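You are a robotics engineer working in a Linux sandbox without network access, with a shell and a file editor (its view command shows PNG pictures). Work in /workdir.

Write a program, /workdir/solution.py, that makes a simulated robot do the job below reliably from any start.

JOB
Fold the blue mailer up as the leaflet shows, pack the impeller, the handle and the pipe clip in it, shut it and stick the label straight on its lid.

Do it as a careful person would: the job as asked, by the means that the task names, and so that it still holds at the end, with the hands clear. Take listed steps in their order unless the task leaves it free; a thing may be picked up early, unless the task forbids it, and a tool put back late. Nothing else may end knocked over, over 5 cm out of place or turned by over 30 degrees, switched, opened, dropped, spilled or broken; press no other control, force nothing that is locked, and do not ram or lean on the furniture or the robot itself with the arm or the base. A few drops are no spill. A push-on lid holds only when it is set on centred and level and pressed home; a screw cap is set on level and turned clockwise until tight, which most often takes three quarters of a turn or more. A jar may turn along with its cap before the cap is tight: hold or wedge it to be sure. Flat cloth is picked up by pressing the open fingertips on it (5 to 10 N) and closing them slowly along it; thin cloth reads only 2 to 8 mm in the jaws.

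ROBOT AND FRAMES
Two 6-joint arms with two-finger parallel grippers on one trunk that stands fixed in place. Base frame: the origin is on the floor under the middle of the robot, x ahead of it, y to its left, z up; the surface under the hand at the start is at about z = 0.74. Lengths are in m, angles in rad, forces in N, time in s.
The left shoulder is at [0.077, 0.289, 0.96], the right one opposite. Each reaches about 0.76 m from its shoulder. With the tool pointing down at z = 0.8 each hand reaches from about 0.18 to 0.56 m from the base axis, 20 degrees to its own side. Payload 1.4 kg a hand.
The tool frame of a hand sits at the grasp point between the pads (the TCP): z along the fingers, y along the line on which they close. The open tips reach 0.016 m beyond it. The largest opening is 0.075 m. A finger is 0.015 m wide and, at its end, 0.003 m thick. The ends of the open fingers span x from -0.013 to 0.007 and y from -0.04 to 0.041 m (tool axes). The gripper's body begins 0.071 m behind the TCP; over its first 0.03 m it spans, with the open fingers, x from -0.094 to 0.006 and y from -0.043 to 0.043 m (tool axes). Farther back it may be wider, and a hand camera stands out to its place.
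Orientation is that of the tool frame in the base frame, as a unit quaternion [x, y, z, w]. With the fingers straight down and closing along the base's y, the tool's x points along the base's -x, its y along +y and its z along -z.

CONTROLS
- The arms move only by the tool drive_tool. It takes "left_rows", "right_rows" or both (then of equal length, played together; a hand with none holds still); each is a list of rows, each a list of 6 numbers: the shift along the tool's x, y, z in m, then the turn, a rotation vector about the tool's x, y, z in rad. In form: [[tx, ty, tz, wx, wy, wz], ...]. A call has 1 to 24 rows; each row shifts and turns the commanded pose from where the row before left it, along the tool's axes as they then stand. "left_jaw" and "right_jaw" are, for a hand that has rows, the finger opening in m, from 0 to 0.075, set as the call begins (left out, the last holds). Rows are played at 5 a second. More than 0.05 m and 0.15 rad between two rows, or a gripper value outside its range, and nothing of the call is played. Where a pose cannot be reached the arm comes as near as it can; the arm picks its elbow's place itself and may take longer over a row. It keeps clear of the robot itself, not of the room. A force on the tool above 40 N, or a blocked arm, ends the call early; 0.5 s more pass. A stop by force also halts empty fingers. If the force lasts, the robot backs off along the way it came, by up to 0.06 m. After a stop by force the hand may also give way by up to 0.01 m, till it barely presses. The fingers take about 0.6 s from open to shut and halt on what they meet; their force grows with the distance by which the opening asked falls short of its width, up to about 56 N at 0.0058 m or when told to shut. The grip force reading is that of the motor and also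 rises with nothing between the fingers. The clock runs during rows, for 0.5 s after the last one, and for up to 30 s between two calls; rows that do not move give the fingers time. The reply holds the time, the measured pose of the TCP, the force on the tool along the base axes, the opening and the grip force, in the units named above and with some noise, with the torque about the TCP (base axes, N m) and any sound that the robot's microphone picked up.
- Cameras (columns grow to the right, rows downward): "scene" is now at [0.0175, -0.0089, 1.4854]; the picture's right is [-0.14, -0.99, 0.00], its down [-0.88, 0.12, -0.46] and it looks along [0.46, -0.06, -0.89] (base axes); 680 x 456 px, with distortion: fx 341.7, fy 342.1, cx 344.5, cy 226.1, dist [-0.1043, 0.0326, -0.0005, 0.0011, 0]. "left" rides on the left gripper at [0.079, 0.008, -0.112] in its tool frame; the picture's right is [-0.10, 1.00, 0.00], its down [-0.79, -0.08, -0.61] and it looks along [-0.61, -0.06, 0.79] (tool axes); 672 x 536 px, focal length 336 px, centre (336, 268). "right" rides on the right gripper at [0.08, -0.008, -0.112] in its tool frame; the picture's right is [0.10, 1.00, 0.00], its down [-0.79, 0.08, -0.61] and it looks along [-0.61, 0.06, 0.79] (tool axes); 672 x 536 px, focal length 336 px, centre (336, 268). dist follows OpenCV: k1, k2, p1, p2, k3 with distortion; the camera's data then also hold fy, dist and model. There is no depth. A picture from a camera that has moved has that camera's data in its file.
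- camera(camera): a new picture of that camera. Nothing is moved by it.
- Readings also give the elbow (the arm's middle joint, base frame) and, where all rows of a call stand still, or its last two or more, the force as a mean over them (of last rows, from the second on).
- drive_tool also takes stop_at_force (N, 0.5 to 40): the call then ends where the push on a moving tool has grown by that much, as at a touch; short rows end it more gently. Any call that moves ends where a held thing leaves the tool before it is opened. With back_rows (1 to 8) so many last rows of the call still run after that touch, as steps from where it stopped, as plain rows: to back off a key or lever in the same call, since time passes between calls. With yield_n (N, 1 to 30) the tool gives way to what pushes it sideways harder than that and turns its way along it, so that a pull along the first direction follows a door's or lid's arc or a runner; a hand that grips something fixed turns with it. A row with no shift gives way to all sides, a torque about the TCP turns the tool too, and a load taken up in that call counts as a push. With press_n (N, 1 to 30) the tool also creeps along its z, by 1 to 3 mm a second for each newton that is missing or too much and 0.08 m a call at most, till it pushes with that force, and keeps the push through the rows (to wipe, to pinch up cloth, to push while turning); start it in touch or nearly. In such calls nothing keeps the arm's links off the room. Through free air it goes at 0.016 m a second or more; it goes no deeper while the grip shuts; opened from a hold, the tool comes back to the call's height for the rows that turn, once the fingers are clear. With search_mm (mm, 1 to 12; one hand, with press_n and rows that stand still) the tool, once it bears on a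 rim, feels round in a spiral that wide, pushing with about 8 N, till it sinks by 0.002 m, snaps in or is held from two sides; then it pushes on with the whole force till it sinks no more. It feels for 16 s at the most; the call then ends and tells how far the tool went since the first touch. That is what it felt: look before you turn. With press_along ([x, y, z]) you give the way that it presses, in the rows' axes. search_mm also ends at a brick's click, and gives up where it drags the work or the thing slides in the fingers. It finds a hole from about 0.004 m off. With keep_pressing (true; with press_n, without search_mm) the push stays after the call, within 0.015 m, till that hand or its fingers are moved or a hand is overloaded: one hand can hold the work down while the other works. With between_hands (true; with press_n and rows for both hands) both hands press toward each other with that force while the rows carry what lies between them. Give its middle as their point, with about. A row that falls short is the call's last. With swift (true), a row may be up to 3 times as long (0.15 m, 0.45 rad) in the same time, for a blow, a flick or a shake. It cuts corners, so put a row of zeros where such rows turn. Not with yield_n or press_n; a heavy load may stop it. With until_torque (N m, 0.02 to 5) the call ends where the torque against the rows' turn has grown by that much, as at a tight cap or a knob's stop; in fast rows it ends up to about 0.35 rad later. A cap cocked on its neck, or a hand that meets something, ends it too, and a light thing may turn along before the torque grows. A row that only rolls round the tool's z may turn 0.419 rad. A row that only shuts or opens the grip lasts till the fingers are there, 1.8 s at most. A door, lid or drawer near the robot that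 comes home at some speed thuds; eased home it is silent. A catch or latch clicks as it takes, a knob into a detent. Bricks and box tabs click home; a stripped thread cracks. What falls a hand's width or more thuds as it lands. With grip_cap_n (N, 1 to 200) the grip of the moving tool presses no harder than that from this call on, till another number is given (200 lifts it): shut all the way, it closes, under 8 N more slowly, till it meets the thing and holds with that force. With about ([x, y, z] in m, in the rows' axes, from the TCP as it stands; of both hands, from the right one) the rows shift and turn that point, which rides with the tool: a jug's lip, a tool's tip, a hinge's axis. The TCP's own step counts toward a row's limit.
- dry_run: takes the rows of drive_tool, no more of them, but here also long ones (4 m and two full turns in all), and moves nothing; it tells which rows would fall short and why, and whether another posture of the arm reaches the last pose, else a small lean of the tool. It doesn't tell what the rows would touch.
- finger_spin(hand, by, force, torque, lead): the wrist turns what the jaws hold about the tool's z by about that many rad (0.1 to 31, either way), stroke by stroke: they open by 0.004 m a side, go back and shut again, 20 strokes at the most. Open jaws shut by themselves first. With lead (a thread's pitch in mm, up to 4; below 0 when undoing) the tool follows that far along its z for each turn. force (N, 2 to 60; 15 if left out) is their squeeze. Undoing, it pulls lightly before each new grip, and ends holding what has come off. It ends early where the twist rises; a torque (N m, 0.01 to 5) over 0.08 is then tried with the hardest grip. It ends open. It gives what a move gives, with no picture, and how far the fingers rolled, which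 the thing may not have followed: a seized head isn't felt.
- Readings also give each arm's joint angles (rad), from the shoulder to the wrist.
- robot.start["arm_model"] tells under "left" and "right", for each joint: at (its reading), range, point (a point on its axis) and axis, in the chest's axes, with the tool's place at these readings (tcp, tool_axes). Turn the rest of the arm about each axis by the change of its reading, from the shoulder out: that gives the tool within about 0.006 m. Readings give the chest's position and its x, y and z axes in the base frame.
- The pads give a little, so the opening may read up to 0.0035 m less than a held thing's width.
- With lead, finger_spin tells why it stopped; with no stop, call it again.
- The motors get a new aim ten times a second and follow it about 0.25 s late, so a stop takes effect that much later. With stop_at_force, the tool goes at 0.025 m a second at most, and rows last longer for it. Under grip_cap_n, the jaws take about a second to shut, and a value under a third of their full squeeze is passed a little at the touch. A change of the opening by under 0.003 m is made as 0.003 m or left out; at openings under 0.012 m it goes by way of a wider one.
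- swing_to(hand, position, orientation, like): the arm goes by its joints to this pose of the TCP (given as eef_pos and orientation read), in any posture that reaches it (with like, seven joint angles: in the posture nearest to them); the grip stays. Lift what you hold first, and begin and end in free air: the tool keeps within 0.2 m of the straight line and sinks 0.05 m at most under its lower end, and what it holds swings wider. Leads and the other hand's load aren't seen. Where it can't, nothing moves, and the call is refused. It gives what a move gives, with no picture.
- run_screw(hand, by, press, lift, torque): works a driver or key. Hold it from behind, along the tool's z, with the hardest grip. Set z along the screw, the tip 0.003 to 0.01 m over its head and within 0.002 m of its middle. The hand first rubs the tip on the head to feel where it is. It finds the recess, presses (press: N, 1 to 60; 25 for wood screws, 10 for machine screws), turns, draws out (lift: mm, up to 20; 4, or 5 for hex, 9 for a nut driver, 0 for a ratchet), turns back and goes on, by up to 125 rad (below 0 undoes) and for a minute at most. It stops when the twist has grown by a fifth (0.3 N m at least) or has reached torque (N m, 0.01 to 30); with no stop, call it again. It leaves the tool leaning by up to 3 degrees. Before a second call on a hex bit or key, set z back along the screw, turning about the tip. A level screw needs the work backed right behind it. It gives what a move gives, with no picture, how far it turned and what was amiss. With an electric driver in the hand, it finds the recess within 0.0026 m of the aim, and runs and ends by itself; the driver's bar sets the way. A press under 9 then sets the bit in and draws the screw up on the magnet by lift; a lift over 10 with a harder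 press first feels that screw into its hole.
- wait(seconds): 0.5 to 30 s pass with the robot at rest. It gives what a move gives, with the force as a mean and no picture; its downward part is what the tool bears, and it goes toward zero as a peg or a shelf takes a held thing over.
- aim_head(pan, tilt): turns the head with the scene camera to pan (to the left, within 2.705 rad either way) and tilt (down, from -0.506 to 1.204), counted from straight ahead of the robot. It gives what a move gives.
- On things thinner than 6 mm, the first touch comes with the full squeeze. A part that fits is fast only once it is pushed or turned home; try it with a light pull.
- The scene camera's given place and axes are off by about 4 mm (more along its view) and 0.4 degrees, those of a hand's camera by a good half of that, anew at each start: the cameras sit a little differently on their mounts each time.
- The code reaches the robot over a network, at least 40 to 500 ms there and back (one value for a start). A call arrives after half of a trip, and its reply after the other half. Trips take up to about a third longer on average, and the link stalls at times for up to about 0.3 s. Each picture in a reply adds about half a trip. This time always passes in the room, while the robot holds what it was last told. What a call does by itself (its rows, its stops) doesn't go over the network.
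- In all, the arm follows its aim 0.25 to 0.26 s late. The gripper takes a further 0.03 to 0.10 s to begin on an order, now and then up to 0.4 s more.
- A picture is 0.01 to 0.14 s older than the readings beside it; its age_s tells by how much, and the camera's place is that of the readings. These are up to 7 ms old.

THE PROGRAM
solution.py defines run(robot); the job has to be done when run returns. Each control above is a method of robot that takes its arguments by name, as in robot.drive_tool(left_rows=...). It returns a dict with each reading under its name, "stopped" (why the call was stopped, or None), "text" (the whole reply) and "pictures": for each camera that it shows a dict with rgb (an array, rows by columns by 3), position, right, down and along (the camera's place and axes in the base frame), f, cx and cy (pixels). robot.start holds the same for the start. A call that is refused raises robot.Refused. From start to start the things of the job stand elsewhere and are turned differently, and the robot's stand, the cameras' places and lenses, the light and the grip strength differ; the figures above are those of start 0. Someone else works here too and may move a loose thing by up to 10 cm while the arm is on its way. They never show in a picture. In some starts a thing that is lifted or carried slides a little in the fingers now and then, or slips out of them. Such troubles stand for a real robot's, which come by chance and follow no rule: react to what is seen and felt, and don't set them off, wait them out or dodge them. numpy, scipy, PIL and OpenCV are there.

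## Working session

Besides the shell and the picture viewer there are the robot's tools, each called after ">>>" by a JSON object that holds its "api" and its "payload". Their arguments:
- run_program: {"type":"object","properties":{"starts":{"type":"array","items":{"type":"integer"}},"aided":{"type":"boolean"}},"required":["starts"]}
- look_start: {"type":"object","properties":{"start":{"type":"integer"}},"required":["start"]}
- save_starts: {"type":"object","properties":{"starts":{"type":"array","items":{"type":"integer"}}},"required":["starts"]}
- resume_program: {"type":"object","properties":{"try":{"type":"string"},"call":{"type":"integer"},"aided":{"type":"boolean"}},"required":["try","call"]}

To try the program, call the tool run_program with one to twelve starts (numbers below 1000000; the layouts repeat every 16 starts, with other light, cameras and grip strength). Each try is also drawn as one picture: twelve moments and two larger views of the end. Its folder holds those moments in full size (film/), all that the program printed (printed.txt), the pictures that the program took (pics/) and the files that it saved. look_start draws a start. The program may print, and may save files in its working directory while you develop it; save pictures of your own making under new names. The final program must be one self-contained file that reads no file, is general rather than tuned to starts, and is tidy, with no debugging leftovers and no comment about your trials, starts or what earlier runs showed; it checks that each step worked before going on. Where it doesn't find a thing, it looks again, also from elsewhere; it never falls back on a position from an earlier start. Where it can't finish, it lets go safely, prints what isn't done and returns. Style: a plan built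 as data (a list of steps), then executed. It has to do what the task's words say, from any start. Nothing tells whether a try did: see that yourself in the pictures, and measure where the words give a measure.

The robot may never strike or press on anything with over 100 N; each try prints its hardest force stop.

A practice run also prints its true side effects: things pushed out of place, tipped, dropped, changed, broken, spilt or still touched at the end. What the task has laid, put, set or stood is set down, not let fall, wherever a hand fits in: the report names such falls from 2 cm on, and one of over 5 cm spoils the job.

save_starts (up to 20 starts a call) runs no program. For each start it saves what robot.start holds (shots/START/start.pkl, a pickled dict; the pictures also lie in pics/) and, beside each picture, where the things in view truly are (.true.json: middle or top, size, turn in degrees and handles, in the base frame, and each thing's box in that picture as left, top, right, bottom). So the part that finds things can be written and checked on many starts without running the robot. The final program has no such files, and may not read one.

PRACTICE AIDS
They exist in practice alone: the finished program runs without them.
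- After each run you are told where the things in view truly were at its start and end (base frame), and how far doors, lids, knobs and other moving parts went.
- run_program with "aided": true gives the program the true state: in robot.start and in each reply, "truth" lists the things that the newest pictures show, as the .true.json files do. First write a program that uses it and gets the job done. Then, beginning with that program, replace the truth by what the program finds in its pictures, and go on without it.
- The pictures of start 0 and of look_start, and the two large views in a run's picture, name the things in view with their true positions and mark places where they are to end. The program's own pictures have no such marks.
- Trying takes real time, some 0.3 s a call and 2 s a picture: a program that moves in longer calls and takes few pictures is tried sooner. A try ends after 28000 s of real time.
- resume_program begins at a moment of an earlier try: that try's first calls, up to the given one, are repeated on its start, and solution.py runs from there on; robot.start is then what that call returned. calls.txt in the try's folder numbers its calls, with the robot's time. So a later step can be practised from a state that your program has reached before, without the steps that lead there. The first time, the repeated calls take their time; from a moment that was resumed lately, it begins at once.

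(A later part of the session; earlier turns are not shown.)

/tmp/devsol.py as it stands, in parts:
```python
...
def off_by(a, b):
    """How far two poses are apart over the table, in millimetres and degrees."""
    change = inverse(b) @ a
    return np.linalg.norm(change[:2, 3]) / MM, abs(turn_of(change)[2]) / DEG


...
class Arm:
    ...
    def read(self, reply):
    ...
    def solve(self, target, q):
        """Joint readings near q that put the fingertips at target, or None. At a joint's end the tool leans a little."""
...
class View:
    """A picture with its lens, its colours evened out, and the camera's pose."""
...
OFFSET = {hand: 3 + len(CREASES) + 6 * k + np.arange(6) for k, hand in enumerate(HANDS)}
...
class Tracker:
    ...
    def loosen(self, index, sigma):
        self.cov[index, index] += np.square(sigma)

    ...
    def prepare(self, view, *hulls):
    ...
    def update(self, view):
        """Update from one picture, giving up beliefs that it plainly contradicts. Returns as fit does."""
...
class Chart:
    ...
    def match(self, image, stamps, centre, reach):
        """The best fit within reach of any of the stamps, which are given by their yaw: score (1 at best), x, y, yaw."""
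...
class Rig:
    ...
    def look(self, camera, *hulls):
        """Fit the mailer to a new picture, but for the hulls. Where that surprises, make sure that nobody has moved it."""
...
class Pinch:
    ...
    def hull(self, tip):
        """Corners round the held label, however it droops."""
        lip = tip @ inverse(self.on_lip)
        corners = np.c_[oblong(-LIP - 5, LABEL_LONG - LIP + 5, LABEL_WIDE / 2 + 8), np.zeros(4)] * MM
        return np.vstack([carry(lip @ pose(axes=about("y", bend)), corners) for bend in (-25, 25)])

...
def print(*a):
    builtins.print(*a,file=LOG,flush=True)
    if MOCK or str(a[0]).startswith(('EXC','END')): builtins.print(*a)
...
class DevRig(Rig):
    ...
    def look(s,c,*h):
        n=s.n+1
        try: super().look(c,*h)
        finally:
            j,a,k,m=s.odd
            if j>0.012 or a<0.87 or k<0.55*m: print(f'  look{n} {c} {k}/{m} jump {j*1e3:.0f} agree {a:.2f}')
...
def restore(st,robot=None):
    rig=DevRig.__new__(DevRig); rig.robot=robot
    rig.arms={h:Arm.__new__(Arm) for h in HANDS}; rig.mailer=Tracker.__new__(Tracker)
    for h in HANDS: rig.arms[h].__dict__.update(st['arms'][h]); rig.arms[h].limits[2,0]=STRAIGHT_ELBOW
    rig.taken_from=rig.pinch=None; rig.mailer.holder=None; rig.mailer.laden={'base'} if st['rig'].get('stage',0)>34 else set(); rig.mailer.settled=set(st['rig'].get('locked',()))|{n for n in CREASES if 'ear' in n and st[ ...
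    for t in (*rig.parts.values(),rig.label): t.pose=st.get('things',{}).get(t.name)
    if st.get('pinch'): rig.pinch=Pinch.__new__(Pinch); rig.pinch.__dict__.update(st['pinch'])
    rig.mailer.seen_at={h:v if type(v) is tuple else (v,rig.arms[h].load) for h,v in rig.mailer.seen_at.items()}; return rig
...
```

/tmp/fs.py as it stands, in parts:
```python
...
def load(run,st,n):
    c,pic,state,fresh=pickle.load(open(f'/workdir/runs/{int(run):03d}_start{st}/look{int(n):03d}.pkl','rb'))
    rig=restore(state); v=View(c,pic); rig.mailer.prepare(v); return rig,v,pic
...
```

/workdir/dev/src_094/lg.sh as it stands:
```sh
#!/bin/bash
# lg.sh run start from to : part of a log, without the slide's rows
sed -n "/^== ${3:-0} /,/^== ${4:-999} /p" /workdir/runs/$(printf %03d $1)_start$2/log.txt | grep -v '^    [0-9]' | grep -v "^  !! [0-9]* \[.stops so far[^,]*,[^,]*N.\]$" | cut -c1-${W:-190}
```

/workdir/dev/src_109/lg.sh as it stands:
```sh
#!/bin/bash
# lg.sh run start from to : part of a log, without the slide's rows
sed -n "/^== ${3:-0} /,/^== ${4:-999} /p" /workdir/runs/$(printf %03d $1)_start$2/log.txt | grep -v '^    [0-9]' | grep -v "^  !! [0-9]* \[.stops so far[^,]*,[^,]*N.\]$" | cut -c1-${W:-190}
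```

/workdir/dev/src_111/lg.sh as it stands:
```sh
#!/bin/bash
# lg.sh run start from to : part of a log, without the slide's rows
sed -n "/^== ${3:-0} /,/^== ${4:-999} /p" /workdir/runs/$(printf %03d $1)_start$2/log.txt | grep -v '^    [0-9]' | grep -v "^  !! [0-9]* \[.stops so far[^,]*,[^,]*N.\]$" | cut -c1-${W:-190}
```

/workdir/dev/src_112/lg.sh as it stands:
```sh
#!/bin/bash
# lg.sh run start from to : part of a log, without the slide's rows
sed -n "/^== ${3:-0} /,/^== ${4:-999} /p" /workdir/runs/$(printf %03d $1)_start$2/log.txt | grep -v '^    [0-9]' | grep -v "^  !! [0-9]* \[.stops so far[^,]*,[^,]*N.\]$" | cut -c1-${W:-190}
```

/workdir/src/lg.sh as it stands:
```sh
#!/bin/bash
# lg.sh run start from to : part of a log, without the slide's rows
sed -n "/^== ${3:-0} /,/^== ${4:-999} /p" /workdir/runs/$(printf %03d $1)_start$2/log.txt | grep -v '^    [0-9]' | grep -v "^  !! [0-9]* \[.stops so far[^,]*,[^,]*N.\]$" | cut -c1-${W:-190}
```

```bash
cd /workdir/src; ./lg.sh 119 229 54 60 | cut -c1-230; echo; ./lg.sh 119 232 55 60 | cut -c1-230; echo;  ./lg.sh 119 234 55 56 | cut -c1-230
```

```text
== 54 take_label @763 t=1452
back #766 box(388,20,26) e(-5,1,0) 
pinch 9.0 corner 1 rise 30 30 z [10.  0.  0.] x [ 0. 10. -0.] #767 
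lookout True #767 
  label 1.00 [-1.4 -2.2  3.7] [-0.1 -0.6 -1.6] #769 
  strayed right [-12.5 -43.8  12.1   4.4 -16.6  -2. ] [-0.9  0.9 -2.6] #771 
  trimmed [ 0.6 -0.2  0.6] #775 
  label 0.99 [-2.3 -0.5 -0.3] [0.1 0.2 0.2] #776 
at [14.8 40.   9.9] meant [14.7 42.   9. ] #781 
shut [14.9 39.7 10.3] L[-104. -386.   83.] yaw6 t0 z[0.814, 0.831] f[0.494, -0.352, 0.777] #782 r:[-143.2 -351.8   88.7] F[-1  0  0] j0.0/50 
peel [ 1.6 -2.1  9.4] L[-103. -387.   91.] yaw6 t12 z[0.814, 0.848] f[0.494, -0.352, 0.777] #783 r:[-142.7 -355.9  102.4] F[-2  3  2] j0.0/50 
peel [ 2.2 -1.6 12. ] L[-101. -390.  101.] yaw7 t23 z[0.815, 0.867] f[0.494, -0.352, 0.777] #784 r:[-141.5 -361.7  123. ] F[ 1  0 -4] j0.0/50 
peel [ 0.4 -0.2  5.1] L[-109. -397.  109.] yaw4 t37 z[0.815, 0.882] f[0.494, -0.352, 0.777] #785 r:[-142.  -366.5  139.5] F[ 0 -4 -1] j0.0/50 
peel [-0.6 -0.2  1. ] L[-116. -404.  139.] yaw0 t43 z[0.844, 0.914] f[0.494, -0.352, 0.777] #786 r:[-142.8 -369.4  168.4] F[ 0 -4  0] j0.0/51 
  label 0.17 [-3.6  9.4 -3.4] [-0.2  0.1  0.5] #787 
== 55 lay_label @787 t=1485
  check 27 10 56 96 0.97 #791 box(373,42,30) e(-3,3,6) 
  look790 left 45/83 jump 2 agree 0.98
  check 25 12 55 97 0.98 #793 box(373,42,30) e(-0,1,8) 
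  look792 right 199/210 jump 32 agree 0.97
  watch (np.float64(0.33830926619684204), np.float64(0.2633736907622779)) (np.float64(0.031699486238747014), np.float32(0.9735139), np.int64(199), 210) #793 box(373,42,30) e(10,-21,-4) 
  check 34 2 98 162 0.96 #797 box(373,42,30) e(-13,5,-2) 
  look796 left 23/58 jump 1 agree 0.99
EXC 55 @797 the mailer has been moved ['lay_label', 'watch', 'look']
Trouble in laying the label on the lid: the mailer has been moved.
stock front89/? back91/? lid92/? tuck86/? lo89/89.6 lt89/89.7 li89/? lfe89/? lbe89/? lw96/94.0 ro90/? rt90/? ri89/? rfe89/? rbe89/? rw94/? #809 box(373,42,30) e(-4,0,0) 
stroke left 9 [ 0.   0.  69.5] [ 2.6  0.  -9.7] to [395.  20.] 30 #809 
  end [ 5.9 -2.9 -0.3] #820 
shoved #824 box(410,14,30) e(-5,2,1) 
== 54 take_label @824 t=1552
== 55 lay_label @824 t=1552
  check 3 2 69 66 0.97 #829 box(409,14,31) e(-6,4,2) 
  look828 right 148/270 jump 26 agree 0.98
  watch (np.float64(25.26534514908433), np.float64(0.31848509422838844)) (np.float64(0.02560889932459024), np.float32(0.978302), np.int64(148), 270) #829 box(409,14,31) e(2,-23,-0) 
EXC 55 @829 the mailer has been moved ['lay_label', 'watch']
Trouble in laying the label on the lid: the mailer has been moved.
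stock front89/? back91/? lid91/? tuck86/? lo89/89.6 lt89/89.7 li89/89.7 lfe89/? lbe89/? lw96/94.0 ro90/? rt90/? ri89/? rfe89/? rbe89/? rw94/? #840 box(409,14,31) e(-4,2,0) 
== 54 take_label @840 t=1589
== 55 lay_label @840 t=1589
  check 3 2 73 70 0.97 #845 
  look844 right 145/249 jump 25 agree 0.98
  watch (np.float64(25.20302634080016), np.float64(0.10941311092657607)) (np.float64(0.025219935919601186), np.float32(0.98342496), np.int64(145), 249) #845 box(409,14,31) e(2,-23,-0) 
EXC 55 @845 the mailer has been moved ['lay_label', 'watch']
Trouble in laying the label on the lid: the mailer has been moved.
stock front89/? back91/? lid91/? tuck87/? lo89/89.6 lt89/89.7 li89/89.7 lfe89/89.5 lbe89/? lw96/94.0 ro90/? rt90/? ri89/? rfe89/? rbe89/? rw94/? #856 box(409,14,31) e(-4,2,0) 
== 54 take_label @856 t=1626
== 55 lay_label @856 t=1626
  check 3 2 73 70 0.97 #861 
  look860 right 173/205 jump 22 agree 0.96
  watch (np.float64(22.312703277924527), np.float64(3.5257563994048056)) (np.float64(0.02247484173566481), np.float32(0.9625645), np.int64(173), 205) #861 box(409,14,31) e(3,-19,-3) 
EXC 55 @861 the mailer has been moved ['lay_label', 'watch']
Trouble in laying the label on the lid: the mailer has been moved.
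stock front89/? back91/? lid91/? tuck86/? lo89/89.6 lt89/89.7 li89/89.7 lfe89/89.5 lbe89/? lw96/94.0 ro90/? rt90/? ri89/? rfe89/? rbe89/? rw94/? #872 box(409,14,31) e(-5,2,0) 
== 54 take_label @872 t=1663
== 55 lay_label @872 t=1663
  check 2 3 72 68 0.96 #877 
  look876 right 157/263 jump 25 agree 0.99
  watch (np.float64(24.133635685267503), np.float64(0.24554648123578504)) (np.float64(0.02473911717636051), np.float32(0.9865709), np.int64(157), 263) #877 box(409,14,31) e(2,-22,-0) 
EXC 55 @877 the mailer has been moved ['lay_label', 'watch']
Trouble in laying the label on the lid: the mailer has been moved.
Not done: laying the label on the lid; pressing the label down.
END 55 884

== 55 lay_label @807 t=1631
  check 28 10 102 159 0.94 #811 box(365,50,33) e(-0,-4,3) 
  look810 left 31/71 jump 1 agree 0.97
  check 30 7 101 157 0.94 #813 
  look812 right 167/177 jump 27 agree 0.98
  watch (np.float64(0.07971942489793586), np.float64(0.2919428450538971)) (np.float64(0.02705527972665118), np.float32(0.9814954), np.int64(167), 177) #813 box(365,50,33) e(12,-30,-6) 
  check 31 5 156 245 0.87 #817 box(365,50,33) e(-4,-3,-1) 
  look816 left 19/47 jump 3 agree 0.99
EXC 55 @817 the mailer has been moved ['lay_label', 'watch', 'look']
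Trouble in laying the label on the lid: the mailer has been moved.
stock front89/? back89/? lid90/? tuck85/? lo89/89.6 lt89/92.4 li89/? lfe89/? lbe90/? lw91/90.4 ro90/? rt90/? ri90/? rfe89/? rbe89/? rw91/? #829 box(365,50,33) e(-0,-8,-1) 
stroke left 9 [ 0.   0.  69.5] [ 2.6  0.  -9.7] to [395.   20.1] 32 #829 
  end [ 6.8 -5.3 -0.2] #840 
shoved #844 box(406,20,33) e(-2,-7,-1) 
== 54 take_label @844 t=1704
== 55 lay_label @844 t=1704
  check 3 1 125 107 0.91 #849 box(406,20,33) e(-2,-4,-0) 
  look848 right 182/215 jump 19 agree 0.94
  watch (np.float64(18.210750378280093), np.float64(4.568427937939257)) (np.float64(0.019462118602543634), np.float32(0.9428631), np.int64(182), 215) #849 box(406,20,33) e(-1,-26,-5) 
EXC 55 @849 the mailer has been moved ['lay_label', 'watch']
Trouble in laying the label on the lid: the mailer has been moved.
stock front89/? back90/? lid95/? tuck83/? lo89/89.6 lt89/92.4 li89/? lfe89/? lbe89/? lw91/? ro90/? rt90/? ri90/? rfe89/? rbe89/? rw91/? #861 box(406,20,33) e(-1,-7,-1) 
== 54 take_label @861 t=1744
== 55 lay_label @861 t=1744
  check 3 1 123 110 0.94 #866 box(406,20,33) e(-2,-4,0) 
  look865 right 126/219 jump 25 agree 0.97
  watch (np.float64(24.654806236198407), np.float64(0.11335823156373924)) (np.float64(0.02488819589212827), np.float32(0.96524656), np.int64(126), 219) #866 box(406,20,33) e(-1,-32,-1) 
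EXC 55 @866 the mailer has been moved ['lay_label', 'watch']
Trouble in laying the label on the lid: the mailer has been moved.
stock front89/? back90/? lid98/? tuck81/? lo89/89.6 lt89/92.4 li89/? lfe89/? lbe89/? lw78/? ro90/? rt90/? ri90/? rfe89/? rbe89/? rw91/? #877 box(406,20,33) e(-1,-8,-1) 
== 54 take_label @877 t=1781
== 55 lay_label @877 t=1781
  check 5 0 117 103 0.93 #882 box(406,20,33) e(-5,-4,-1) 
  look881 right 132/240 jump 24 agree 0.97
  watch (np.float64(24.143233233856375), np.float64(0.13797290505317752)) (np.float64(0.024175155577000434), np.float32(0.9702747), np.int64(132), 240) #882 box(406,20,33) e(-1,-32,-1) 
EXC 55 @882 the mailer has been moved ['lay_label', 'watch']
Trouble in laying the label on the lid: the mailer has been moved.
stock front89/? back90/? lid99/? tuck81/? lo89/89.6 lt89/92.4 li89/? lfe89/? lbe89/? lw78/? ro90/? rt90/? ri90/? rfe89/? rbe89/? rw91/? #893 box(406,20,33) e(-4,-5,-1) 
== 54 take_label @893 t=1819
== 55 lay_label @893 t=1819
  check 1 1 104 100 0.93 #898 box(406,20,33) e(-2,-4,0) 
  look897 right 128/225 jump 27 agree 0.98
  watch (np.float64(26.377403199309864), np.float64(0.051602284524574854)) (np.float64(0.0266483927437409), np.float32(0.97643447), np.int64(128), 225) #898 box(406,20,33) e(-3,-31,-1) 
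EXC 55 @898 the mailer has been moved ['lay_label', 'watch']
Trouble in laying the label on the lid: the mailer has been moved.
Not done: laying the label on the lid; pressing the label down.
END 55 906

== 55 lay_label @789 t=1617
  check 57 10 70 178 0.93 #793 box(357,55,36) e(-8,8,1) 
  look792 left 24/73 jump 5 agree 0.95
EXC 55 @793 the mailer has been moved ['lay_label', 'watch', 'look']
Trouble in laying the label on the lid: the mailer has been moved.
stock front89/? back90/91.1 lid93/91.1 tuck84/? lo89/89.6 lt89/90.1 li89/? lfe89/? lbe89/? lw93/93.0 ro90/? rt90/? ri90/? rfe89/? rbe89/? rw93/? #804 box(357,55,36) e(-3,3,1) 
stroke left 0 [ 42. 116.  50.] [ 2.5 -4.3 -8.7] to [368.2  36.9] 30 #804 
  end [ 3.5 -0.5  2.2] #812 
shoved #816 box(373,27,29) e(-2,4,1) 
stroke left 9 [ 0.   0.  69.5] [ 2.6  0.  -9.7] to [395.  20.] 30 #816 
  end [ 0.5  0.7 -0.4] #823 
shoved #827 box(397,15,29) e(-2,4,1) 
== 54 take_label @827 t=1701
== 55 lay_label @827 t=1701
  watch (np.float64(0.10513076573967207), np.float64(0.10123330188002776)) (np.float64(0.005052522255423834), np.float32(0.98032445), np.int64(223), 243) #831 lid=88 tuck=91
  watch (np.float64(0.046371322648135996), np.float64(0.00010188719401946359)) (np.float64(0.001477120317981641), np.float32(0.99088216), np.int64(119), 144) #835 
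  miss 1.00 [6.3 1.4 1. ] -0.6 [-0.1 27.4 -0.6] L[ 14. -19.  93.] yaw-2 t27 z[0.811, 0.854] f[0.513, -0.436, 0.777] #837 
  miss 1.00 [-0.3  1.3  1.2] 0.4 [-0.3 28.7  0.4] L[  7. -19.  94.] yaw-1 t28 z[0.811, 0.856] f[0.513, -0.436, 0.777] #841 
low #843 
hold #848 l:[27.5  7.6 70.1] F[ 1  0 16] j0.0/40 lid=91 tuck=88
out L[  2. -19.  73.] yaw1 t8 z[0.809, 0.818] f[0.513, -0.436, 0.777] #850 r:[-67.5  24.  121.8] F[ 3  0 -3] j12.1/0 l:[27.5  7.6 70. ] F[ 1  1 16] j0.0/40 
== 56 press_label @858 t=1756
```

```bash
cd /workdir/src; sed -n 110,394p d_track.py
```

```text
        sigma = np.full(MOUNT["scene"][-1] + 1, 0.3 * DEG)
        for hand in HANDS:
            sigma[OFFSET[hand]] = 0.02, 0.025, 0.025, 0.025, 0.035, 0.04
            sigma[MOUNT[hand]] = [0.002] * 3 + [0.25 * DEG] * 3
        sigma[MOUNT["scene"]] = [0.003, 0.003, 0.005] + [0.35 * DEG] * 3
        self.x, self.cov = np.zeros(len(sigma)), np.diag(sigma ** 2)
        self.seen_at = {hand: (arms[hand].q, arms[hand].load) for hand in HANDS}
        self.holder = self.held_at = None
        self.laden, self.settled = set(), set()

    @property
    def frame(self):
        return pose((*self.x[:2], TABLE), turn((0, 0, self.x[2])))

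    @property
    def creases(self):
        return self.x[3:3 + len(CREASES)]

    @property
    def poses(self):
        return panel_poses(self.frame, self.creases)

    def posed(self, name, *degrees):
        """The pose that a panel would have with its crease, and those of its forebears, at these angles."""
        angles, crease = self.creases.copy(), name
        for value in degrees:
            angles[CREASES.index(crease)], crease = value * DEG, PANELS[crease].parent
        return panel_poses(self.frame, angles)[name]

    def distance(self, points, frame=None):
        """How far points are from the card, with the mailer as it lies or in another frame."""
        gaps = []
        for name, m in panel_poses(self.frame if frame is None else frame, self.creases).items():
            local = carry(inverse(m), points)
            beside = np.maximum((local @ PANELS[name].normals.T - PANELS[name].reach).max(1), 0)
            gaps.append(np.hypot(beside, local[:, 2]))
        return np.min(gaps, 0) - CARD / 2

    def angle(self, name):
        return self.x[ANGLE[name]] / DEG

    def doubt(self, name):
        return np.sqrt(self.cov[ANGLE[name], ANGLE[name]]) / DEG

    def loosen(self, index, sigma):
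        self.cov[index, index] += np.square(sigma)

    def expect(self, name, degrees, within):
        k = ANGLE[name]
        self.cov[k, :] = self.cov[:, k] = 0
        self.x[k], self.cov[k, k] = degrees * DEG, (within * DEG) ** 2

    def settle(self, name, degrees, within):
        """Note that a crease has its last shape."""
        self.expect(name, degrees, within)
        self.settled.add(name)

    def shaken(self, mm, degrees):
        self.loosen(PLACE, (mm * MM, mm * MM, degrees * DEG))

    def ride(self, hand):
        """From now on the mailer moves with this hand, or with none."""
        self.holder, self.held_at = hand, hand and self.arms[hand].q

    def follow_holder(self):
        if self.holder:
            arm = self.arms[self.holder]
            before, now = (arm.chain(q + arm.offset)[0] for q in (self.held_at, arm.q))
            spin = turn_of(now[:3, :3] @ before[:3, :3].T)[2]
            self.x[:2] = (now[:3, 3] + turn((0, 0, spin)) @ (self.frame - before)[:3, 3])[:2]
            self.x[2] += spin
            self.held_at = arm.q

    def place_camera(self, view):
        """Put the view where the camera truly is; returns the axes and points of the arm's joints."""
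        mount = self.x[MOUNT[view.name]]
        view.pose = view.told @ pose(mount[:3], turn(mount[3:]))
        for hand, arm in self.arms.items():
            arm.offset = self.x[OFFSET[hand]]
        if view.name in HANDS:
            arm = self.arms[view.name]
            true, points, axes = arm.chain(arm.q + arm.offset)
            view.pose = true @ inverse(arm.chain(arm.q)[0]) @ view.pose
            return axes, points

    def prepare(self, view, *hulls):
        if view.name in HANDS:
            arm, (q, load) = self.arms[view.name], self.seen_at[view.name]
            self.loosen(OFFSET[view.name], PLAY * min(1.3, 0.15 + np.linalg.norm(arm.q - q) / 0.5))
            self.loosen(OFFSET[view.name], np.minimum(0.012, 0.25 * np.abs(arm.load - load)))
            self.seen_at[view.name] = arm.q, arm.load
        self.place_camera(view)
        plinth = np.array(list(product((0, PLINTH[0] + 0.008), np.linspace(-0.46, 0.46, 9), PLINTH[1:])))
        hulls = [*hulls] if view.name in HANDS else [*hulls, plinth]
        for hand, arm in self.arms.items():
            parts, camera = arm.hulls()
            hulls += parts[:3] if hand == view.name else parts + [camera]
        view.hide(hulls)
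        view.weigh()

    def outline(self, view, wanted=slice(None)):
        """The rim points that should show as edges: index, place, pixel, normal, pixels per metre."""
        poses = self.poses
        index = np.arange(len(RIM))[wanted]
        m = np.array(list(poses.values()))[RIM_PANEL[index]]
        points = np.einsum("nij,nj->ni", m[:, :3, :3], RIM[index]) + m[:, :3, 3]
        out, face = np.einsum("nij,nj->ni", m[:, :3, :3], RIM_OUT[index]), m[:, :3, 2]
        sight = view.eye - points
        far = np.linalg.norm(sight, axis=1)
        sight /= far[:, None]
        facing = (face * sight).sum(1)
        points = points + face * np.sign(facing)[:, None] * CARD / 2
        across = np.cross(np.cross(out, face), sight)
        across *= (np.sign((across * out).sum(1)) / (np.linalg.norm(across, axis=1) + 1e-9))[:, None]
        pixels = view.project(points)
        along = view.project(points + np.cross(out, face) * MM) - pixels
        normals = along[:, ::-1] * (1, -1) / (np.linalg.norm(along, axis=1)[:, None] + 1e-9)
        scale = ((view.project(points + across * MM) - pixels) * normals).sum(1) / MM
        normals *= np.sign(scale)[:, None]
        scale = np.abs(scale)
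        gap = across * (3 / (scale + 1e-9))[:, None]
        ok = (view.depth(points) > 0.03) & (np.abs(facing) > 0.12) & ~view.covered(pixels)
        ok &= np.abs(first_hit(poses, view.eye, points - gap) - 1) * far < 0.001 + 5 / (scale * np.abs(facing) + 1e-9)
        behind = first_hit(poses, view.eye, points + gap)
        ok &= np.isinf(behind) | (RIM_CUT[index] & ((out * sight).sum(1) * CARD * scale > 1.2) & (behind > 1))
        return index[ok], points[ok], pixels[ok], normals[ok], (across * scale[:, None])[ok]

    def slopes(self, view, index, points, gain):
        """How each edge moves in the picture with each unknown."""
        moment = np.cross(points, gain)

        def turning(axes, pivots):
            return moment @ axes.T + gain @ np.cross(pivots, axes).T

        poses, jac = self.poses, np.zeros((len(index), len(self.x)))
        jac[:, :2] = gain[:, :2]
        jac[:, 2:3] = turning(np.array([[0, 0, 1.0]]), self.frame[:3, 3])
        axes = np.array([poses[n][:3, :3] @ PANELS[n].axis for n in CREASES])
        pivots = np.array([carry(poses[n], PANELS[n].point) for n in CREASES])
        jac[:, 3:3 + len(CREASES)] = turning(axes, pivots) * RIM_MOVED[index]
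        if view.name in HANDS:
            jac[:, OFFSET[view.name]] = -turning(*self.place_camera(view))
        jac[:, MOUNT[view.name]] = -np.c_[gain @ view.pose[:3, :3], turning(view.pose[:3, :3].T, view.eye)]
        return jac

    def fit(self, view, wanted=slice(None), rounds=9):
        """Update from one picture. Returns, for the rim points in view, their index and whether they match."""
        start, prior = self.x.copy(), np.linalg.inv(self.cov)
        information = prior
        for k in range(rounds):
            self.place_camera(view)
            index, points, pixels, normals, gain = self.outline(view, wanted)
            if len(index) < 8:
                return index, np.zeros(len(index), bool)
            jac, scale = self.slopes(view, index, points, gain), np.linalg.norm(gain, axis=1)
            noise = np.hypot(0.5, scale * np.where(RIM_CUT[index], 0.5, 1.2) * MM)
            spread = np.sqrt(((jac @ self.cov) * jac).sum(1)) * 0.6 ** k
            miss = view.blue_ends(pixels, normals, np.clip(3 * spread, 1.5 + 2 * noise, 45))
            ok = np.isfinite(miss)
            step, loose = np.zeros(len(start)), np.hypot(noise, 0.6 * spread)[ok]
            for _ in range(4):
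                weight = 0.25 / noise[ok] ** 2 / (1 + ((miss[ok] - jac[ok] @ step) / loose) ** 2) ** 2
                weight *= (noise[ok] / loose) ** 1
                information = prior + jac[ok].T @ (weight[:, None] * jac[ok])
                step = np.linalg.solve(information, jac[ok].T @ (weight * miss[ok]) + prior @ (start - self.x))
            self.x = self.x + step
        self.cov = np.linalg.inv(information)
        self.place_camera(view)
        return index, np.abs(np.nan_to_num(miss, nan=99)) < 0.7 + 1.5 * noise

    def overlap(self, view, k=None, steps=(0,)):
        """How well the panels cover the blue and nothing else, with unknown k changed by each of the steps."""
        poses, still = self.poses, np.zeros(view.evidence.shape, np.uint8)
        corners = {name: carry(m, PANELS[name].corners) for name, m in poses.items()}
        crease = CREASES[k - 3] if k is not None and k > 2 else None
        moving = [name for name in PANELS if crease is None or hangs_on(name, crease)]
        for name in PANELS.keys() - moving:
            view.paint(still, corners[name])
        scores = []
        for step in steps:
            if crease:
                panel = PANELS[crease]
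                change = pivot(carry(poses[crease], panel.point), poses[crease][:3, :3] @ panel.axis * step)
            else:
                change = pivot(self.frame[:3, 3], (0, 0, step)) if k == 2 else pose(np.eye(3)[k or 0] * step)
            mask = still.copy()
            for name in moving:
                view.paint(mask, carry(change, corners[name]))
            scores.append(cv2.sumElems(view.evidence * mask)[0])
        return np.array(scores)

    def agreement(self, view):
        """The share of blue where the mailer should show bare, or 1 if little of it is in view."""
        masks = np.zeros((2, *view.evidence.shape), np.uint8)
        for name, m in self.poses.items():
            view.paint(masks[int(name in self.laden)], carry(m, PANELS[name].corners))
        seen = view.evidence[masks[0] > masks[1]]
        return (np.maximum(seen, 0).sum() + 100) / (np.abs(seen).sum() + 100)

    def relocate(self, view, xs, ys, yaws):
        """Search the mailer, folded as it is, from a grid of places. Returns how well it fits there."""
        def score(place):
            self.x[PLACE] = place
            return self.overlap(view)[0]

        def climb(place):
            for size in (1, 0.5, 0.25, 0.12):
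                steps = size * np.vstack([np.zeros(3), np.diag([0.03, 0.03, 0.25]), -np.diag([0.03, 0.03, 0.25])])
                for _ in range(6):
                    k = np.argmax([score(place + step) for step in steps])
                    place = place + steps[k]
                    if k == 0:
                        break
            return place

        starts = sorted(product(xs, ys, np.multiply(yaws, DEG)), key=score)[-8:]
        self.x[PLACE] = max((climb(np.array(place)) for place in starts), key=score)
        self.x[2] = (self.x[2] + np.pi) % (2 * np.pi) - np.pi
        self.cov[PLACE, :] = self.cov[:, PLACE] = 0
        self.shaken(8, 3)
        self.update(view)
        return self.agreement(view)

    def search_near(self, view, reach=0.06, swing=15):
        """Search the mailer round the place where it should be, so many metres and degrees either way."""
        x, y, yaw = (self.x[PLACE] + np.outer((-1, 0, 1), (reach, reach, swing * DEG))).T
        return self.relocate(view, x, y, yaw / DEG)

    def surprise(self, view):
        """The one change of the place or of a crease that explains the blue best: gain, unknown, new value."""
        options = []
        for k in (*PLACE, *(ANGLE[name] for name in CREASES if name not in self.settled)):
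            if k < 2:
                steps = np.array([-25, -16, -10, -5, 5, 10, 16, 25]) * MM
            elif k == 2:
                steps = np.array([-9, -5, -2.5, 2.5, 5, 9]) * DEG
            else:
                steps = np.array([-100, -80, -60, -45, -33, -24, -16, -10, -5, 5, 10, 16, 24, 33, 45, 60, 80]) * DEG
                angles = (self.x[k] + steps) / DEG
                steps = steps[(angles > (-40 if "back ear" in CREASES[k - 3] else -14)) & (angles < 146)]
            scores = self.overlap(view, k, np.r_[0, steps])
            gains = scores[1:] - scores[0] - 8 * np.log1p(steps ** 2 / self.cov[k, k]) - 10 * np.abs(steps)
            options.append((gains.max(), k, self.x[k] + steps[gains.argmax()]))
        return max(options)

    def update(self, view):
        """Update from one picture, giving up beliefs that it plainly contradicts. Returns as fit does."""
        start, cov = self.x.copy(), self.cov.copy()
        result = self.fit(view)
        for _ in range(4):
            gain, k, value = self.surprise(view)
            if gain < 0:
                break
            kept, score = (self.x, self.cov), self.overlap(view)[0] + result[1].sum()
            start[k], cov[k, :], cov[:, k] = value, 0, 0
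            cov[k, k] = (4 * MM if k < 2 else 2 * DEG if k == 2 else 5 * DEG) ** 2
            self.x, self.cov = start.copy(), cov.copy()
            other = self.fit(view)
            if self.overlap(view)[0] + other[1].sum() < score + 20:
                self.x, self.cov = kept
                self.place_camera(view)
                break
            result = other
        return result

    def find(self, view, name, low, high):
        """Search a crease's angle between two bounds; returns how many points of its outline show."""
        moved = RIM_MOVED[:, CREASES.index(name)]
        before, scores = self.angle(name), {}
        self.fit(view, ~moved, 6)
        for degrees in np.arange(low, high + 1, 1.5):
            self.x[ANGLE[name]] = degrees * DEG
            index, _, pixels, normals, gain = self.outline(view, moved)
            if len(index):
                radius = 1.5 + 2.5 * MM * np.linalg.norm(gain, axis=1)
                near = np.nan_to_num(1 - (view.blue_ends(pixels, normals, radius) / radius) ** 2)
                scores[degrees] = (near - 0.25).sum()
        if not scores or max(scores.values()) < 3:
            self.expect(name, before, (high - low) / 4)
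            return 0
        self.expect(name, max(scores, key=scores.get), 3)
        index, match = self.fit(view)
        return int(match[moved[index]].sum())
```

```bash
cd /workdir/src; grep -n "check_place\|find_again" *.py | cut -c1-150; cat > /tmp/chk.py <<'E'
import sys,pickle,os,re,glob; os.chdir('/tmp'); sys.path.insert(0,'/tmp'); import numpy as np
for d in sorted(glob.glob('/workdir/runs/*_start*')):
    if int(d.split('/')[-1][:3])<int(sys.argv[1]): continue
    try: L=open(d+'/log.txt').read().split('\n')
    except: continue
    step=''
    for i,l in enumerate(L):
        if l.startswith('=='): step=l.split()[2]
        m=re.match(r'  check (\d+) (\d+) (-?\d+) (-?\d+) (\S+) #(\d+)',l)
        if not m: continue
        s,t,b,a=map(int,m.groups()[:4]); n=int(m.group(6))
        if s<10 and t<4: continue
        try: c,pic,st,fr=pickle.load(open(f'{d}/look{n:03d}.pkl','rb'))
        except: continue
        T=st['rig']['truth'].get('blue mailer'); x=st['mailer']['x']
        e=(np.hypot(*(x[:2]-T['centre'][:2]))*1e3,(np.degrees(x[2])-T['yaw']-90+180)%360-180) if T else (0,0)
        print(d[-12:],step,f'found {s} {t} score {b}->{a} ({a/max(b,1):.2f}) err {e[0]:.0f} {e[1]:.0f}','|',L[i+1][:48], '| ACCEPTED' if a>=max(b,20)+60 else '')
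E
python3 /tmp/chk.py 108 | cut -c1-170
```

```text
e_rig.py:51:            self.check_place(*hulls)
e_rig.py:56:    def check_place(self, *hulls):
e_rig.py:69:    def find_again(self, *bounds):
g_shove.py:173:    rig.find_again(0.03, 12)
i_label.py:188:    rig.check_place()
j_plan.py:148:    rig.find_again()
110_start148 pin_box found 11 3 score 436->580 (1.33) err 14 3 |   look683 right 150/224 jump 13 agree 0.98 | ACCEPTED
111_start163 pin_box found 15 5 score 459->629 (1.37) err 8 5 |   look725 right 180/217 jump 14 agree 0.98 | ACCEPTED
111_start164 pin_box found 14 4 score 533->657 (1.23) err 14 5 |   look663 right 151/225 jump 14 agree 0.97 | ACCEPTED
111_start165 pin_box found 18 5 score 501->737 (1.47) err 14 5 |   look701 right 166/204 jump 16 agree 0.97 | ACCEPTED
111_start165 lay_label found 13 10 score 96->123 (1.28) err 11 -2 |   look770 right 171/187 jump 17 agree 0.97 
111_start165 lay_label found 23 1 score 158->190 (1.20) err 11 -2 |   look775 right 51/111 jump 1 agree 0.97 
111_start165 press_label found 13 2 score -9->82 (82.00) err 11 -2 |   miss 0.99 [-3.3 -9.8  3.3] -0.8 [-1.1 -2.2 -0. | ACCEPTED
111_start167 pin_box found 13 3 score 684->938 (1.37) err 17 3 |   look667 right 166/223 jump 15 agree 0.98 | ACCEPTED
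111_start168 lay_label found 28 9 score 130->204 (1.57) err 33 -6 |   look797 left 23/58 jump 1 agree 0.93 | ACCEPTED
111_start169 pin_box found 14 5 score 912->1178 (1.29) err 15 5 |   look677 right 165/217 jump 13 agree 0.97 | ACCEPTED
111_start170 pin_box found 15 4 score 645->860 (1.33) err 16 5 |   look698 right 174/212 jump 15 agree 0.98 | ACCEPTED
111_start170 lay_label found 44 5 score 117->206 (1.76) err 31 -7 |   look770 left 21/58 jump 1 agree 0.96 | ACCEPTED
111_start175 pin_box found 16 4 score 506->684 (1.35) err 24 5 |   look795 right 186/228 jump 12 agree 0.97 | ACCEPTED
113_start213 lay_label found 55 9 score 68->170 (2.50) err 45 -9 |   look762 left 43/91 jump 3 agree 0.96 | ACCEPTED
113_start214 pin_box found 19 3 score 389->673 (1.73) err 19 3 |   look715 right 174/216 jump 15 agree 0.98 | ACCEPTED
113_start215 pin_box found 13 4 score 747->1015 (1.36) err 16 4 |   look676 right 164/226 jump 13 agree 0.98 | ACCEPTED
113_start216 pin_box found 13 4 score 727->894 (1.23) err 5 4 |   look737 right 189/225 jump 12 agree 0.97 | ACCEPTED
113_start216 lay_label found 35 3 score 106->173 (1.63) err 32 -6 |   look814 left 28/74 jump 10 agree 0.97 | ACCEPTED
113_start219 pin_box found 13 5 score 428->603 (1.41) err 15 5 |   look696 right 155/205 jump 15 agree 0.98 | ACCEPTED
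113_start227 pin_box found 13 5 score 517->630 (1.22) err 8 5 |   look733 right 175/220 jump 14 agree 0.98 | ACCEPTED
113_start243 pin_box found 12 2 score 484->625 (1.29) err 8 3 |   look756 right 161/207 jump 15 agree 0.98 | ACCEPTED
115_start222 tst found 32 2 score 574->776 (1.35) err 55 13 |   look586 left 170/291 jump 63 agree 0.96 | ACCEPTED
119_start226 pin_box found 10 1 score 759->761 (1.00) err 12 1 |   look754 right 111/205 jump 9 agree 0.97 
119_start228 pin_box found 14 4 score 487->687 (1.41) err 16 4 |   look702 right 156/208 jump 15 agree 0.97 | ACCEPTED
119_start229 lay_label found 27 10 score 56->96 (1.71) err 23 -4 |   look790 left 45/83 jump 2 agree 0.98 
119_start229 lay_label found 25 12 score 55->97 (1.76) err 23 -4 |   look792 right 199/210 jump 32 agree 0.97 
119_start229 lay_label found 34 2 score 98->162 (1.65) err 23 -4 |   look796 left 23/58 jump 1 agree 0.99 | ACCEPTED
119_start232 pin_box found 12 4 score 734->920 (1.25) err 7 4 |   look741 right 199/225 jump 12 agree 0.98 | ACCEPTED
119_start232 lay_label found 28 10 score 102->159 (1.56) err 32 -6 |   look810 left 31/71 jump 1 agree 0.97 
119_start232 lay_label found 30 7 score 101->157 (1.55) err 32 -6 |   look812 right 167/177 jump 27 agree 0.98 
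119_start232 lay_label found 31 5 score 156->245 (1.57) err 32 -6 |   look816 left 19/47 jump 3 agree 0.99 | ACCEPTED
119_start234 pin_box found 15 5 score 521->753 (1.45) err 17 7 |   look719 right 178/219 jump 14 agree 0.97 | ACCEPTED
119_start234 lay_label found 57 10 score 70->178 (2.54) err 46 -9 |   look792 left 24/73 jump 5 agree 0.95 | ACCEPTED
119_start238 pin_box found 14 3 score 326->477 (1.46) err 25 3 |   look751 right 161/203 jump 17 agree 0.98 | ACCEPTED
```

```bash
cat > /tmp/mah.py <<'E'
import sys,pickle,os,re,glob; os.chdir('/tmp'); sys.path.insert(0,'/tmp'); import devsol as S, numpy as np
out=[]
for d in sorted(glob.glob('/workdir/runs/*_start*')):
    if int(d.split('/')[-1][:3]) not in (111,113,119): continue
    try: L=open(d+'/log.txt').read().split('\n')
    except: continue
    step=''
    for i,l in enumerate(L):
        if l.startswith('=='): step=l.split()[2]
        m=re.match(r'  look(\d+) (left|right) (\d+)/(\d+) jump (\d+)',l)
        if not m or int(m.group(5))<12: continue
        n=int(m.group(1))
        def load(k):
            c,pic,st,fr=pickle.load(open(f'{d}/look{k:03d}.pkl','rb')); return st
        try:
            a=load(n); nxt=[k for k in range(n+2,n+40) if os.path.exists(f'{d}/look{k:03d}.pkl') or os.path.exists(f'{d}/ck{k}.pkl')][0]
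            b=load(nxt) if os.path.exists(f'{d}/look{nxt:03d}.pkl') else pickle.load(open(f'{d}/ck{nxt}.pkl','rb'))[1]
        except Exception as e: continue
        I=S.OFFSET[m.group(2)]; dx=(b['mailer']['x']-a['mailer']['x'])[I]; P=a['mailer']['cov'][np.ix_(I,I)]
        out.append((np.sqrt(dx@np.linalg.solve(P,dx)),d[-12:],step,l.strip(),(dx*1e3).round()))
for o in sorted(out,key=lambda o:-o[0])[:25]: print('%.1f'%o[0],*o[1:])
print(len(out),np.percentile([o[0] for o in out],[50,90]))
E
python3 /tmp/mah.py | cut -c1-170
```

```text
4.0 119_start232 lay_label look812 right 167/177 jump 27 agree 0.98 [-32. -29.  41.   4.  33.  18.]
3.7 119_start229 lay_label look792 right 199/210 jump 32 agree 0.97 [-37. -24.  34.  10.  30.  -1.]
3.6 111_start175 lay_out look74 right 145/177 jump 25 agree 1.00 [ 35. -20.   9. -52.  41.  86.]
3.4 113_start223 lay_out look75 right 160/174 jump 32 agree 0.99 [ 36. -24.   2. -53.  34.  73.]
3.4 113_start239 lay_out look75 right 153/186 jump 25 agree 0.99 [ 28. -33.  12. -42.  44.  80.]
3.3 113_start222 lay_out look94 left 177/189 jump 14 agree 0.99 [ 18. -54.  42. -86.   8.  -0.]
3.2 111_start161 lay_out look76 right 71/73 jump 48 agree 0.99 [ -8. -35.  -2.  -6. -31. 108.]
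3.1 113_start220 lay_out look96 right 184/202 jump 14 agree 0.99 [ 35. -19.  10. -56.  39.  21.]
3.0 119_start237 lay_out look76 left 143/155 jump 20 agree 0.99 [  3.  42. -56.  61.  45.   8.]
2.9 119_start225 lay_out look75 right 69/69 jump 46 agree 0.99 [-10. -26.  -4. -12. -23. 103.]
2.9 119_start255 lay_out look75 right 151/177 jump 25 agree 0.99 [ 16. -12.  -2. -57.  21.  61.]
2.8 111_start169 lay_out look60 right 196/240 jump 12 agree 0.99 [ 26. -12.  18. -46.  19. -65.]
2.7 119_start255 lay_out look131 left 214/279 jump 13 agree 0.99 [ -1.  -7.  41. -13.   9.  -4.]
2.7 119_start229 lay_out look101 left 152/165 jump 28 agree 0.99 [ 14.  36. -30.  14.  55. -70.]
2.6 119_start231 lay_out look77 right 188/192 jump 19 agree 0.98 [ 19. -13.   9. -37.  61. -36.]
2.5 113_start214 lay_out look88 right 177/215 jump 17 agree 1.00 [-15.  -3.   9. -14. -28.  89.]
2.5 113_start223 lay_out look216 left 141/152 jump 13 agree 0.99 [ -3.  -0. -19.   6. -14.   9.]
2.5 119_start230 lay_out look84 right 162/183 jump 20 agree 0.99 [-23. -19.   8.   3. -24.  82.]
2.5 119_start225 lay_out look93 left 193/201 jump 18 agree 0.99 [  7. -32.  26. -71.  17.   9.]
2.4 111_start165 lay_out look76 left 149/158 jump 35 agree 0.99 [ 23.  -3.   8.  25.  53. -70.]
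2.4 119_start238 raise_front look275 right 180/203 jump 15 agree 0.99 [-16.   6.   7.  13.  -6.  -8.]
2.4 119_start255 lift_wall look586 right 180/240 jump 14 agree 0.97 [ -2.  -0. -22.   1.  -3.  12.]
2.4 113_start213 lay_out look75 left 141/151 jump 32 agree 0.99 [ 15.  12.  -2.  15.  52. -75.]
2.3 113_start227 lay_out look84 left 139/151 jump 31 agree 0.99 [-19.  48. -40.  28.  38. -17.]
2.3 113_start239 lay_out look95 left 164/180 jump 17 agree 0.99 [-23.  32. -46.  27. -38.  23.]
80 [2. 3.]
```

```bash
cat > /tmp/heal.py <<'E'
import sys,pickle,os,re,glob; os.chdir('/tmp'); sys.path.insert(0,'/tmp'); import devsol as S, numpy as np, copy
for a in sys.argv[1:]:
    r,s,n=a.split(':'); o=a
    for k in (0,1.5,3):
        c,pic,st,fr=pickle.load(open(f'/workdir/runs/{int(r):03d}_start{s}/look{int(n):03d}.pkl','rb'))
        rig=S.restore(st); v=S.View(c,pic); m=rig.mailer; m.prepare(v,*([rig.pinch.hull(rig.arms['right'].tip)] if rig.pinch else [])); f=m.frame; x=m.x.copy()
        m.loosen(S.OFFSET[c],k*S.PLAY); _,match=m.update(v)
        o+=f" | k{k} moved {S.off_by(f,m.frame)[0]:.0f} {match.sum()}/{len(match)} {((m.x-x)[S.OFFSET[c]]*1e3).round().astype(int).tolist()}"
    print(o)
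E
python3 /tmp/heal.py 119:229:828 119:229:844 119:229:860 119:232:848 119:232:865 119:232:881 119:232:741 119:234:719 119:238:751
```

```text
119:229:828 | k0 moved 25 147/270 [3, 1, 2, 0, -2, -6] | k1.5 moved 14 152/232 [14, -3, 6, 0, -11, -12] | k3 moved 0 193/230 [34, 14, -10, -17, -24, -18]
119:229:844 | k0 moved 25 145/249 [1, 1, 1, -2, 0, -3] | k1.5 moved 15 147/211 [10, -1, 5, -4, -10, -7] | k3 moved 0 172/203 [38, 14, -16, -12, -17, -11]
119:229:860 | k0 moved 24 129/251 [11, -4, 3, 9, 6, 4] | k1.5 moved 14 152/226 [11, -3, 5, -2, -9, -7] | k3 moved 0 173/215 [38, 13, -14, -13, -17, -11]
119:232:848 | k0 moved 18 184/215 [10, 0, 11, -8, 4, -1] | k1.5 moved 14 144/241 [13, -1, 0, 3, -10, -16] | k3 moved 0 183/237 [36, 20, -16, -17, -20, -33]
119:232:865 | k0 moved 25 126/220 [1, 0, 1, -2, -2, -4] | k1.5 moved 15 150/221 [5, 0, -4, -3, -13, -18] | k3 moved 0 153/199 [27, 19, -29, -6, -23, -30]
119:232:881 | k0 moved 24 132/240 [0, 0, 1, -1, -2, -3] | k1.5 moved 18 149/231 [6, 3, -5, -2, -6, -8] | k3 moved 0 186/217 [31, 22, -31, -6, -22, -22]
119:232:741 | k0 moved 10 199/225 [2, 8, -16, 10, -3, 8] | k1.5 moved 10 199/225 [2, 10, -20, 10, -3, 10] | k3 moved 8 199/225 [5, 16, -31, 10, -4, 15]
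119:234:719 | k0 moved 12 178/219 [4, 10, -17, 9, 4, 9] | k1.5 moved 11 178/219 [6, 12, -23, 9, 5, 11] | k3 moved 9 178/219 [9, 19, -35, 10, 5, 16]
119:238:751 | k0 moved 13 161/203 [4, -2, -17, 23, -5, 14] | k1.5 moved 12 156/203 [6, 0, -24, 25, -4, 18] | k3 moved 9 158/202 [10, 5, -36, 27, -2, 25]
```

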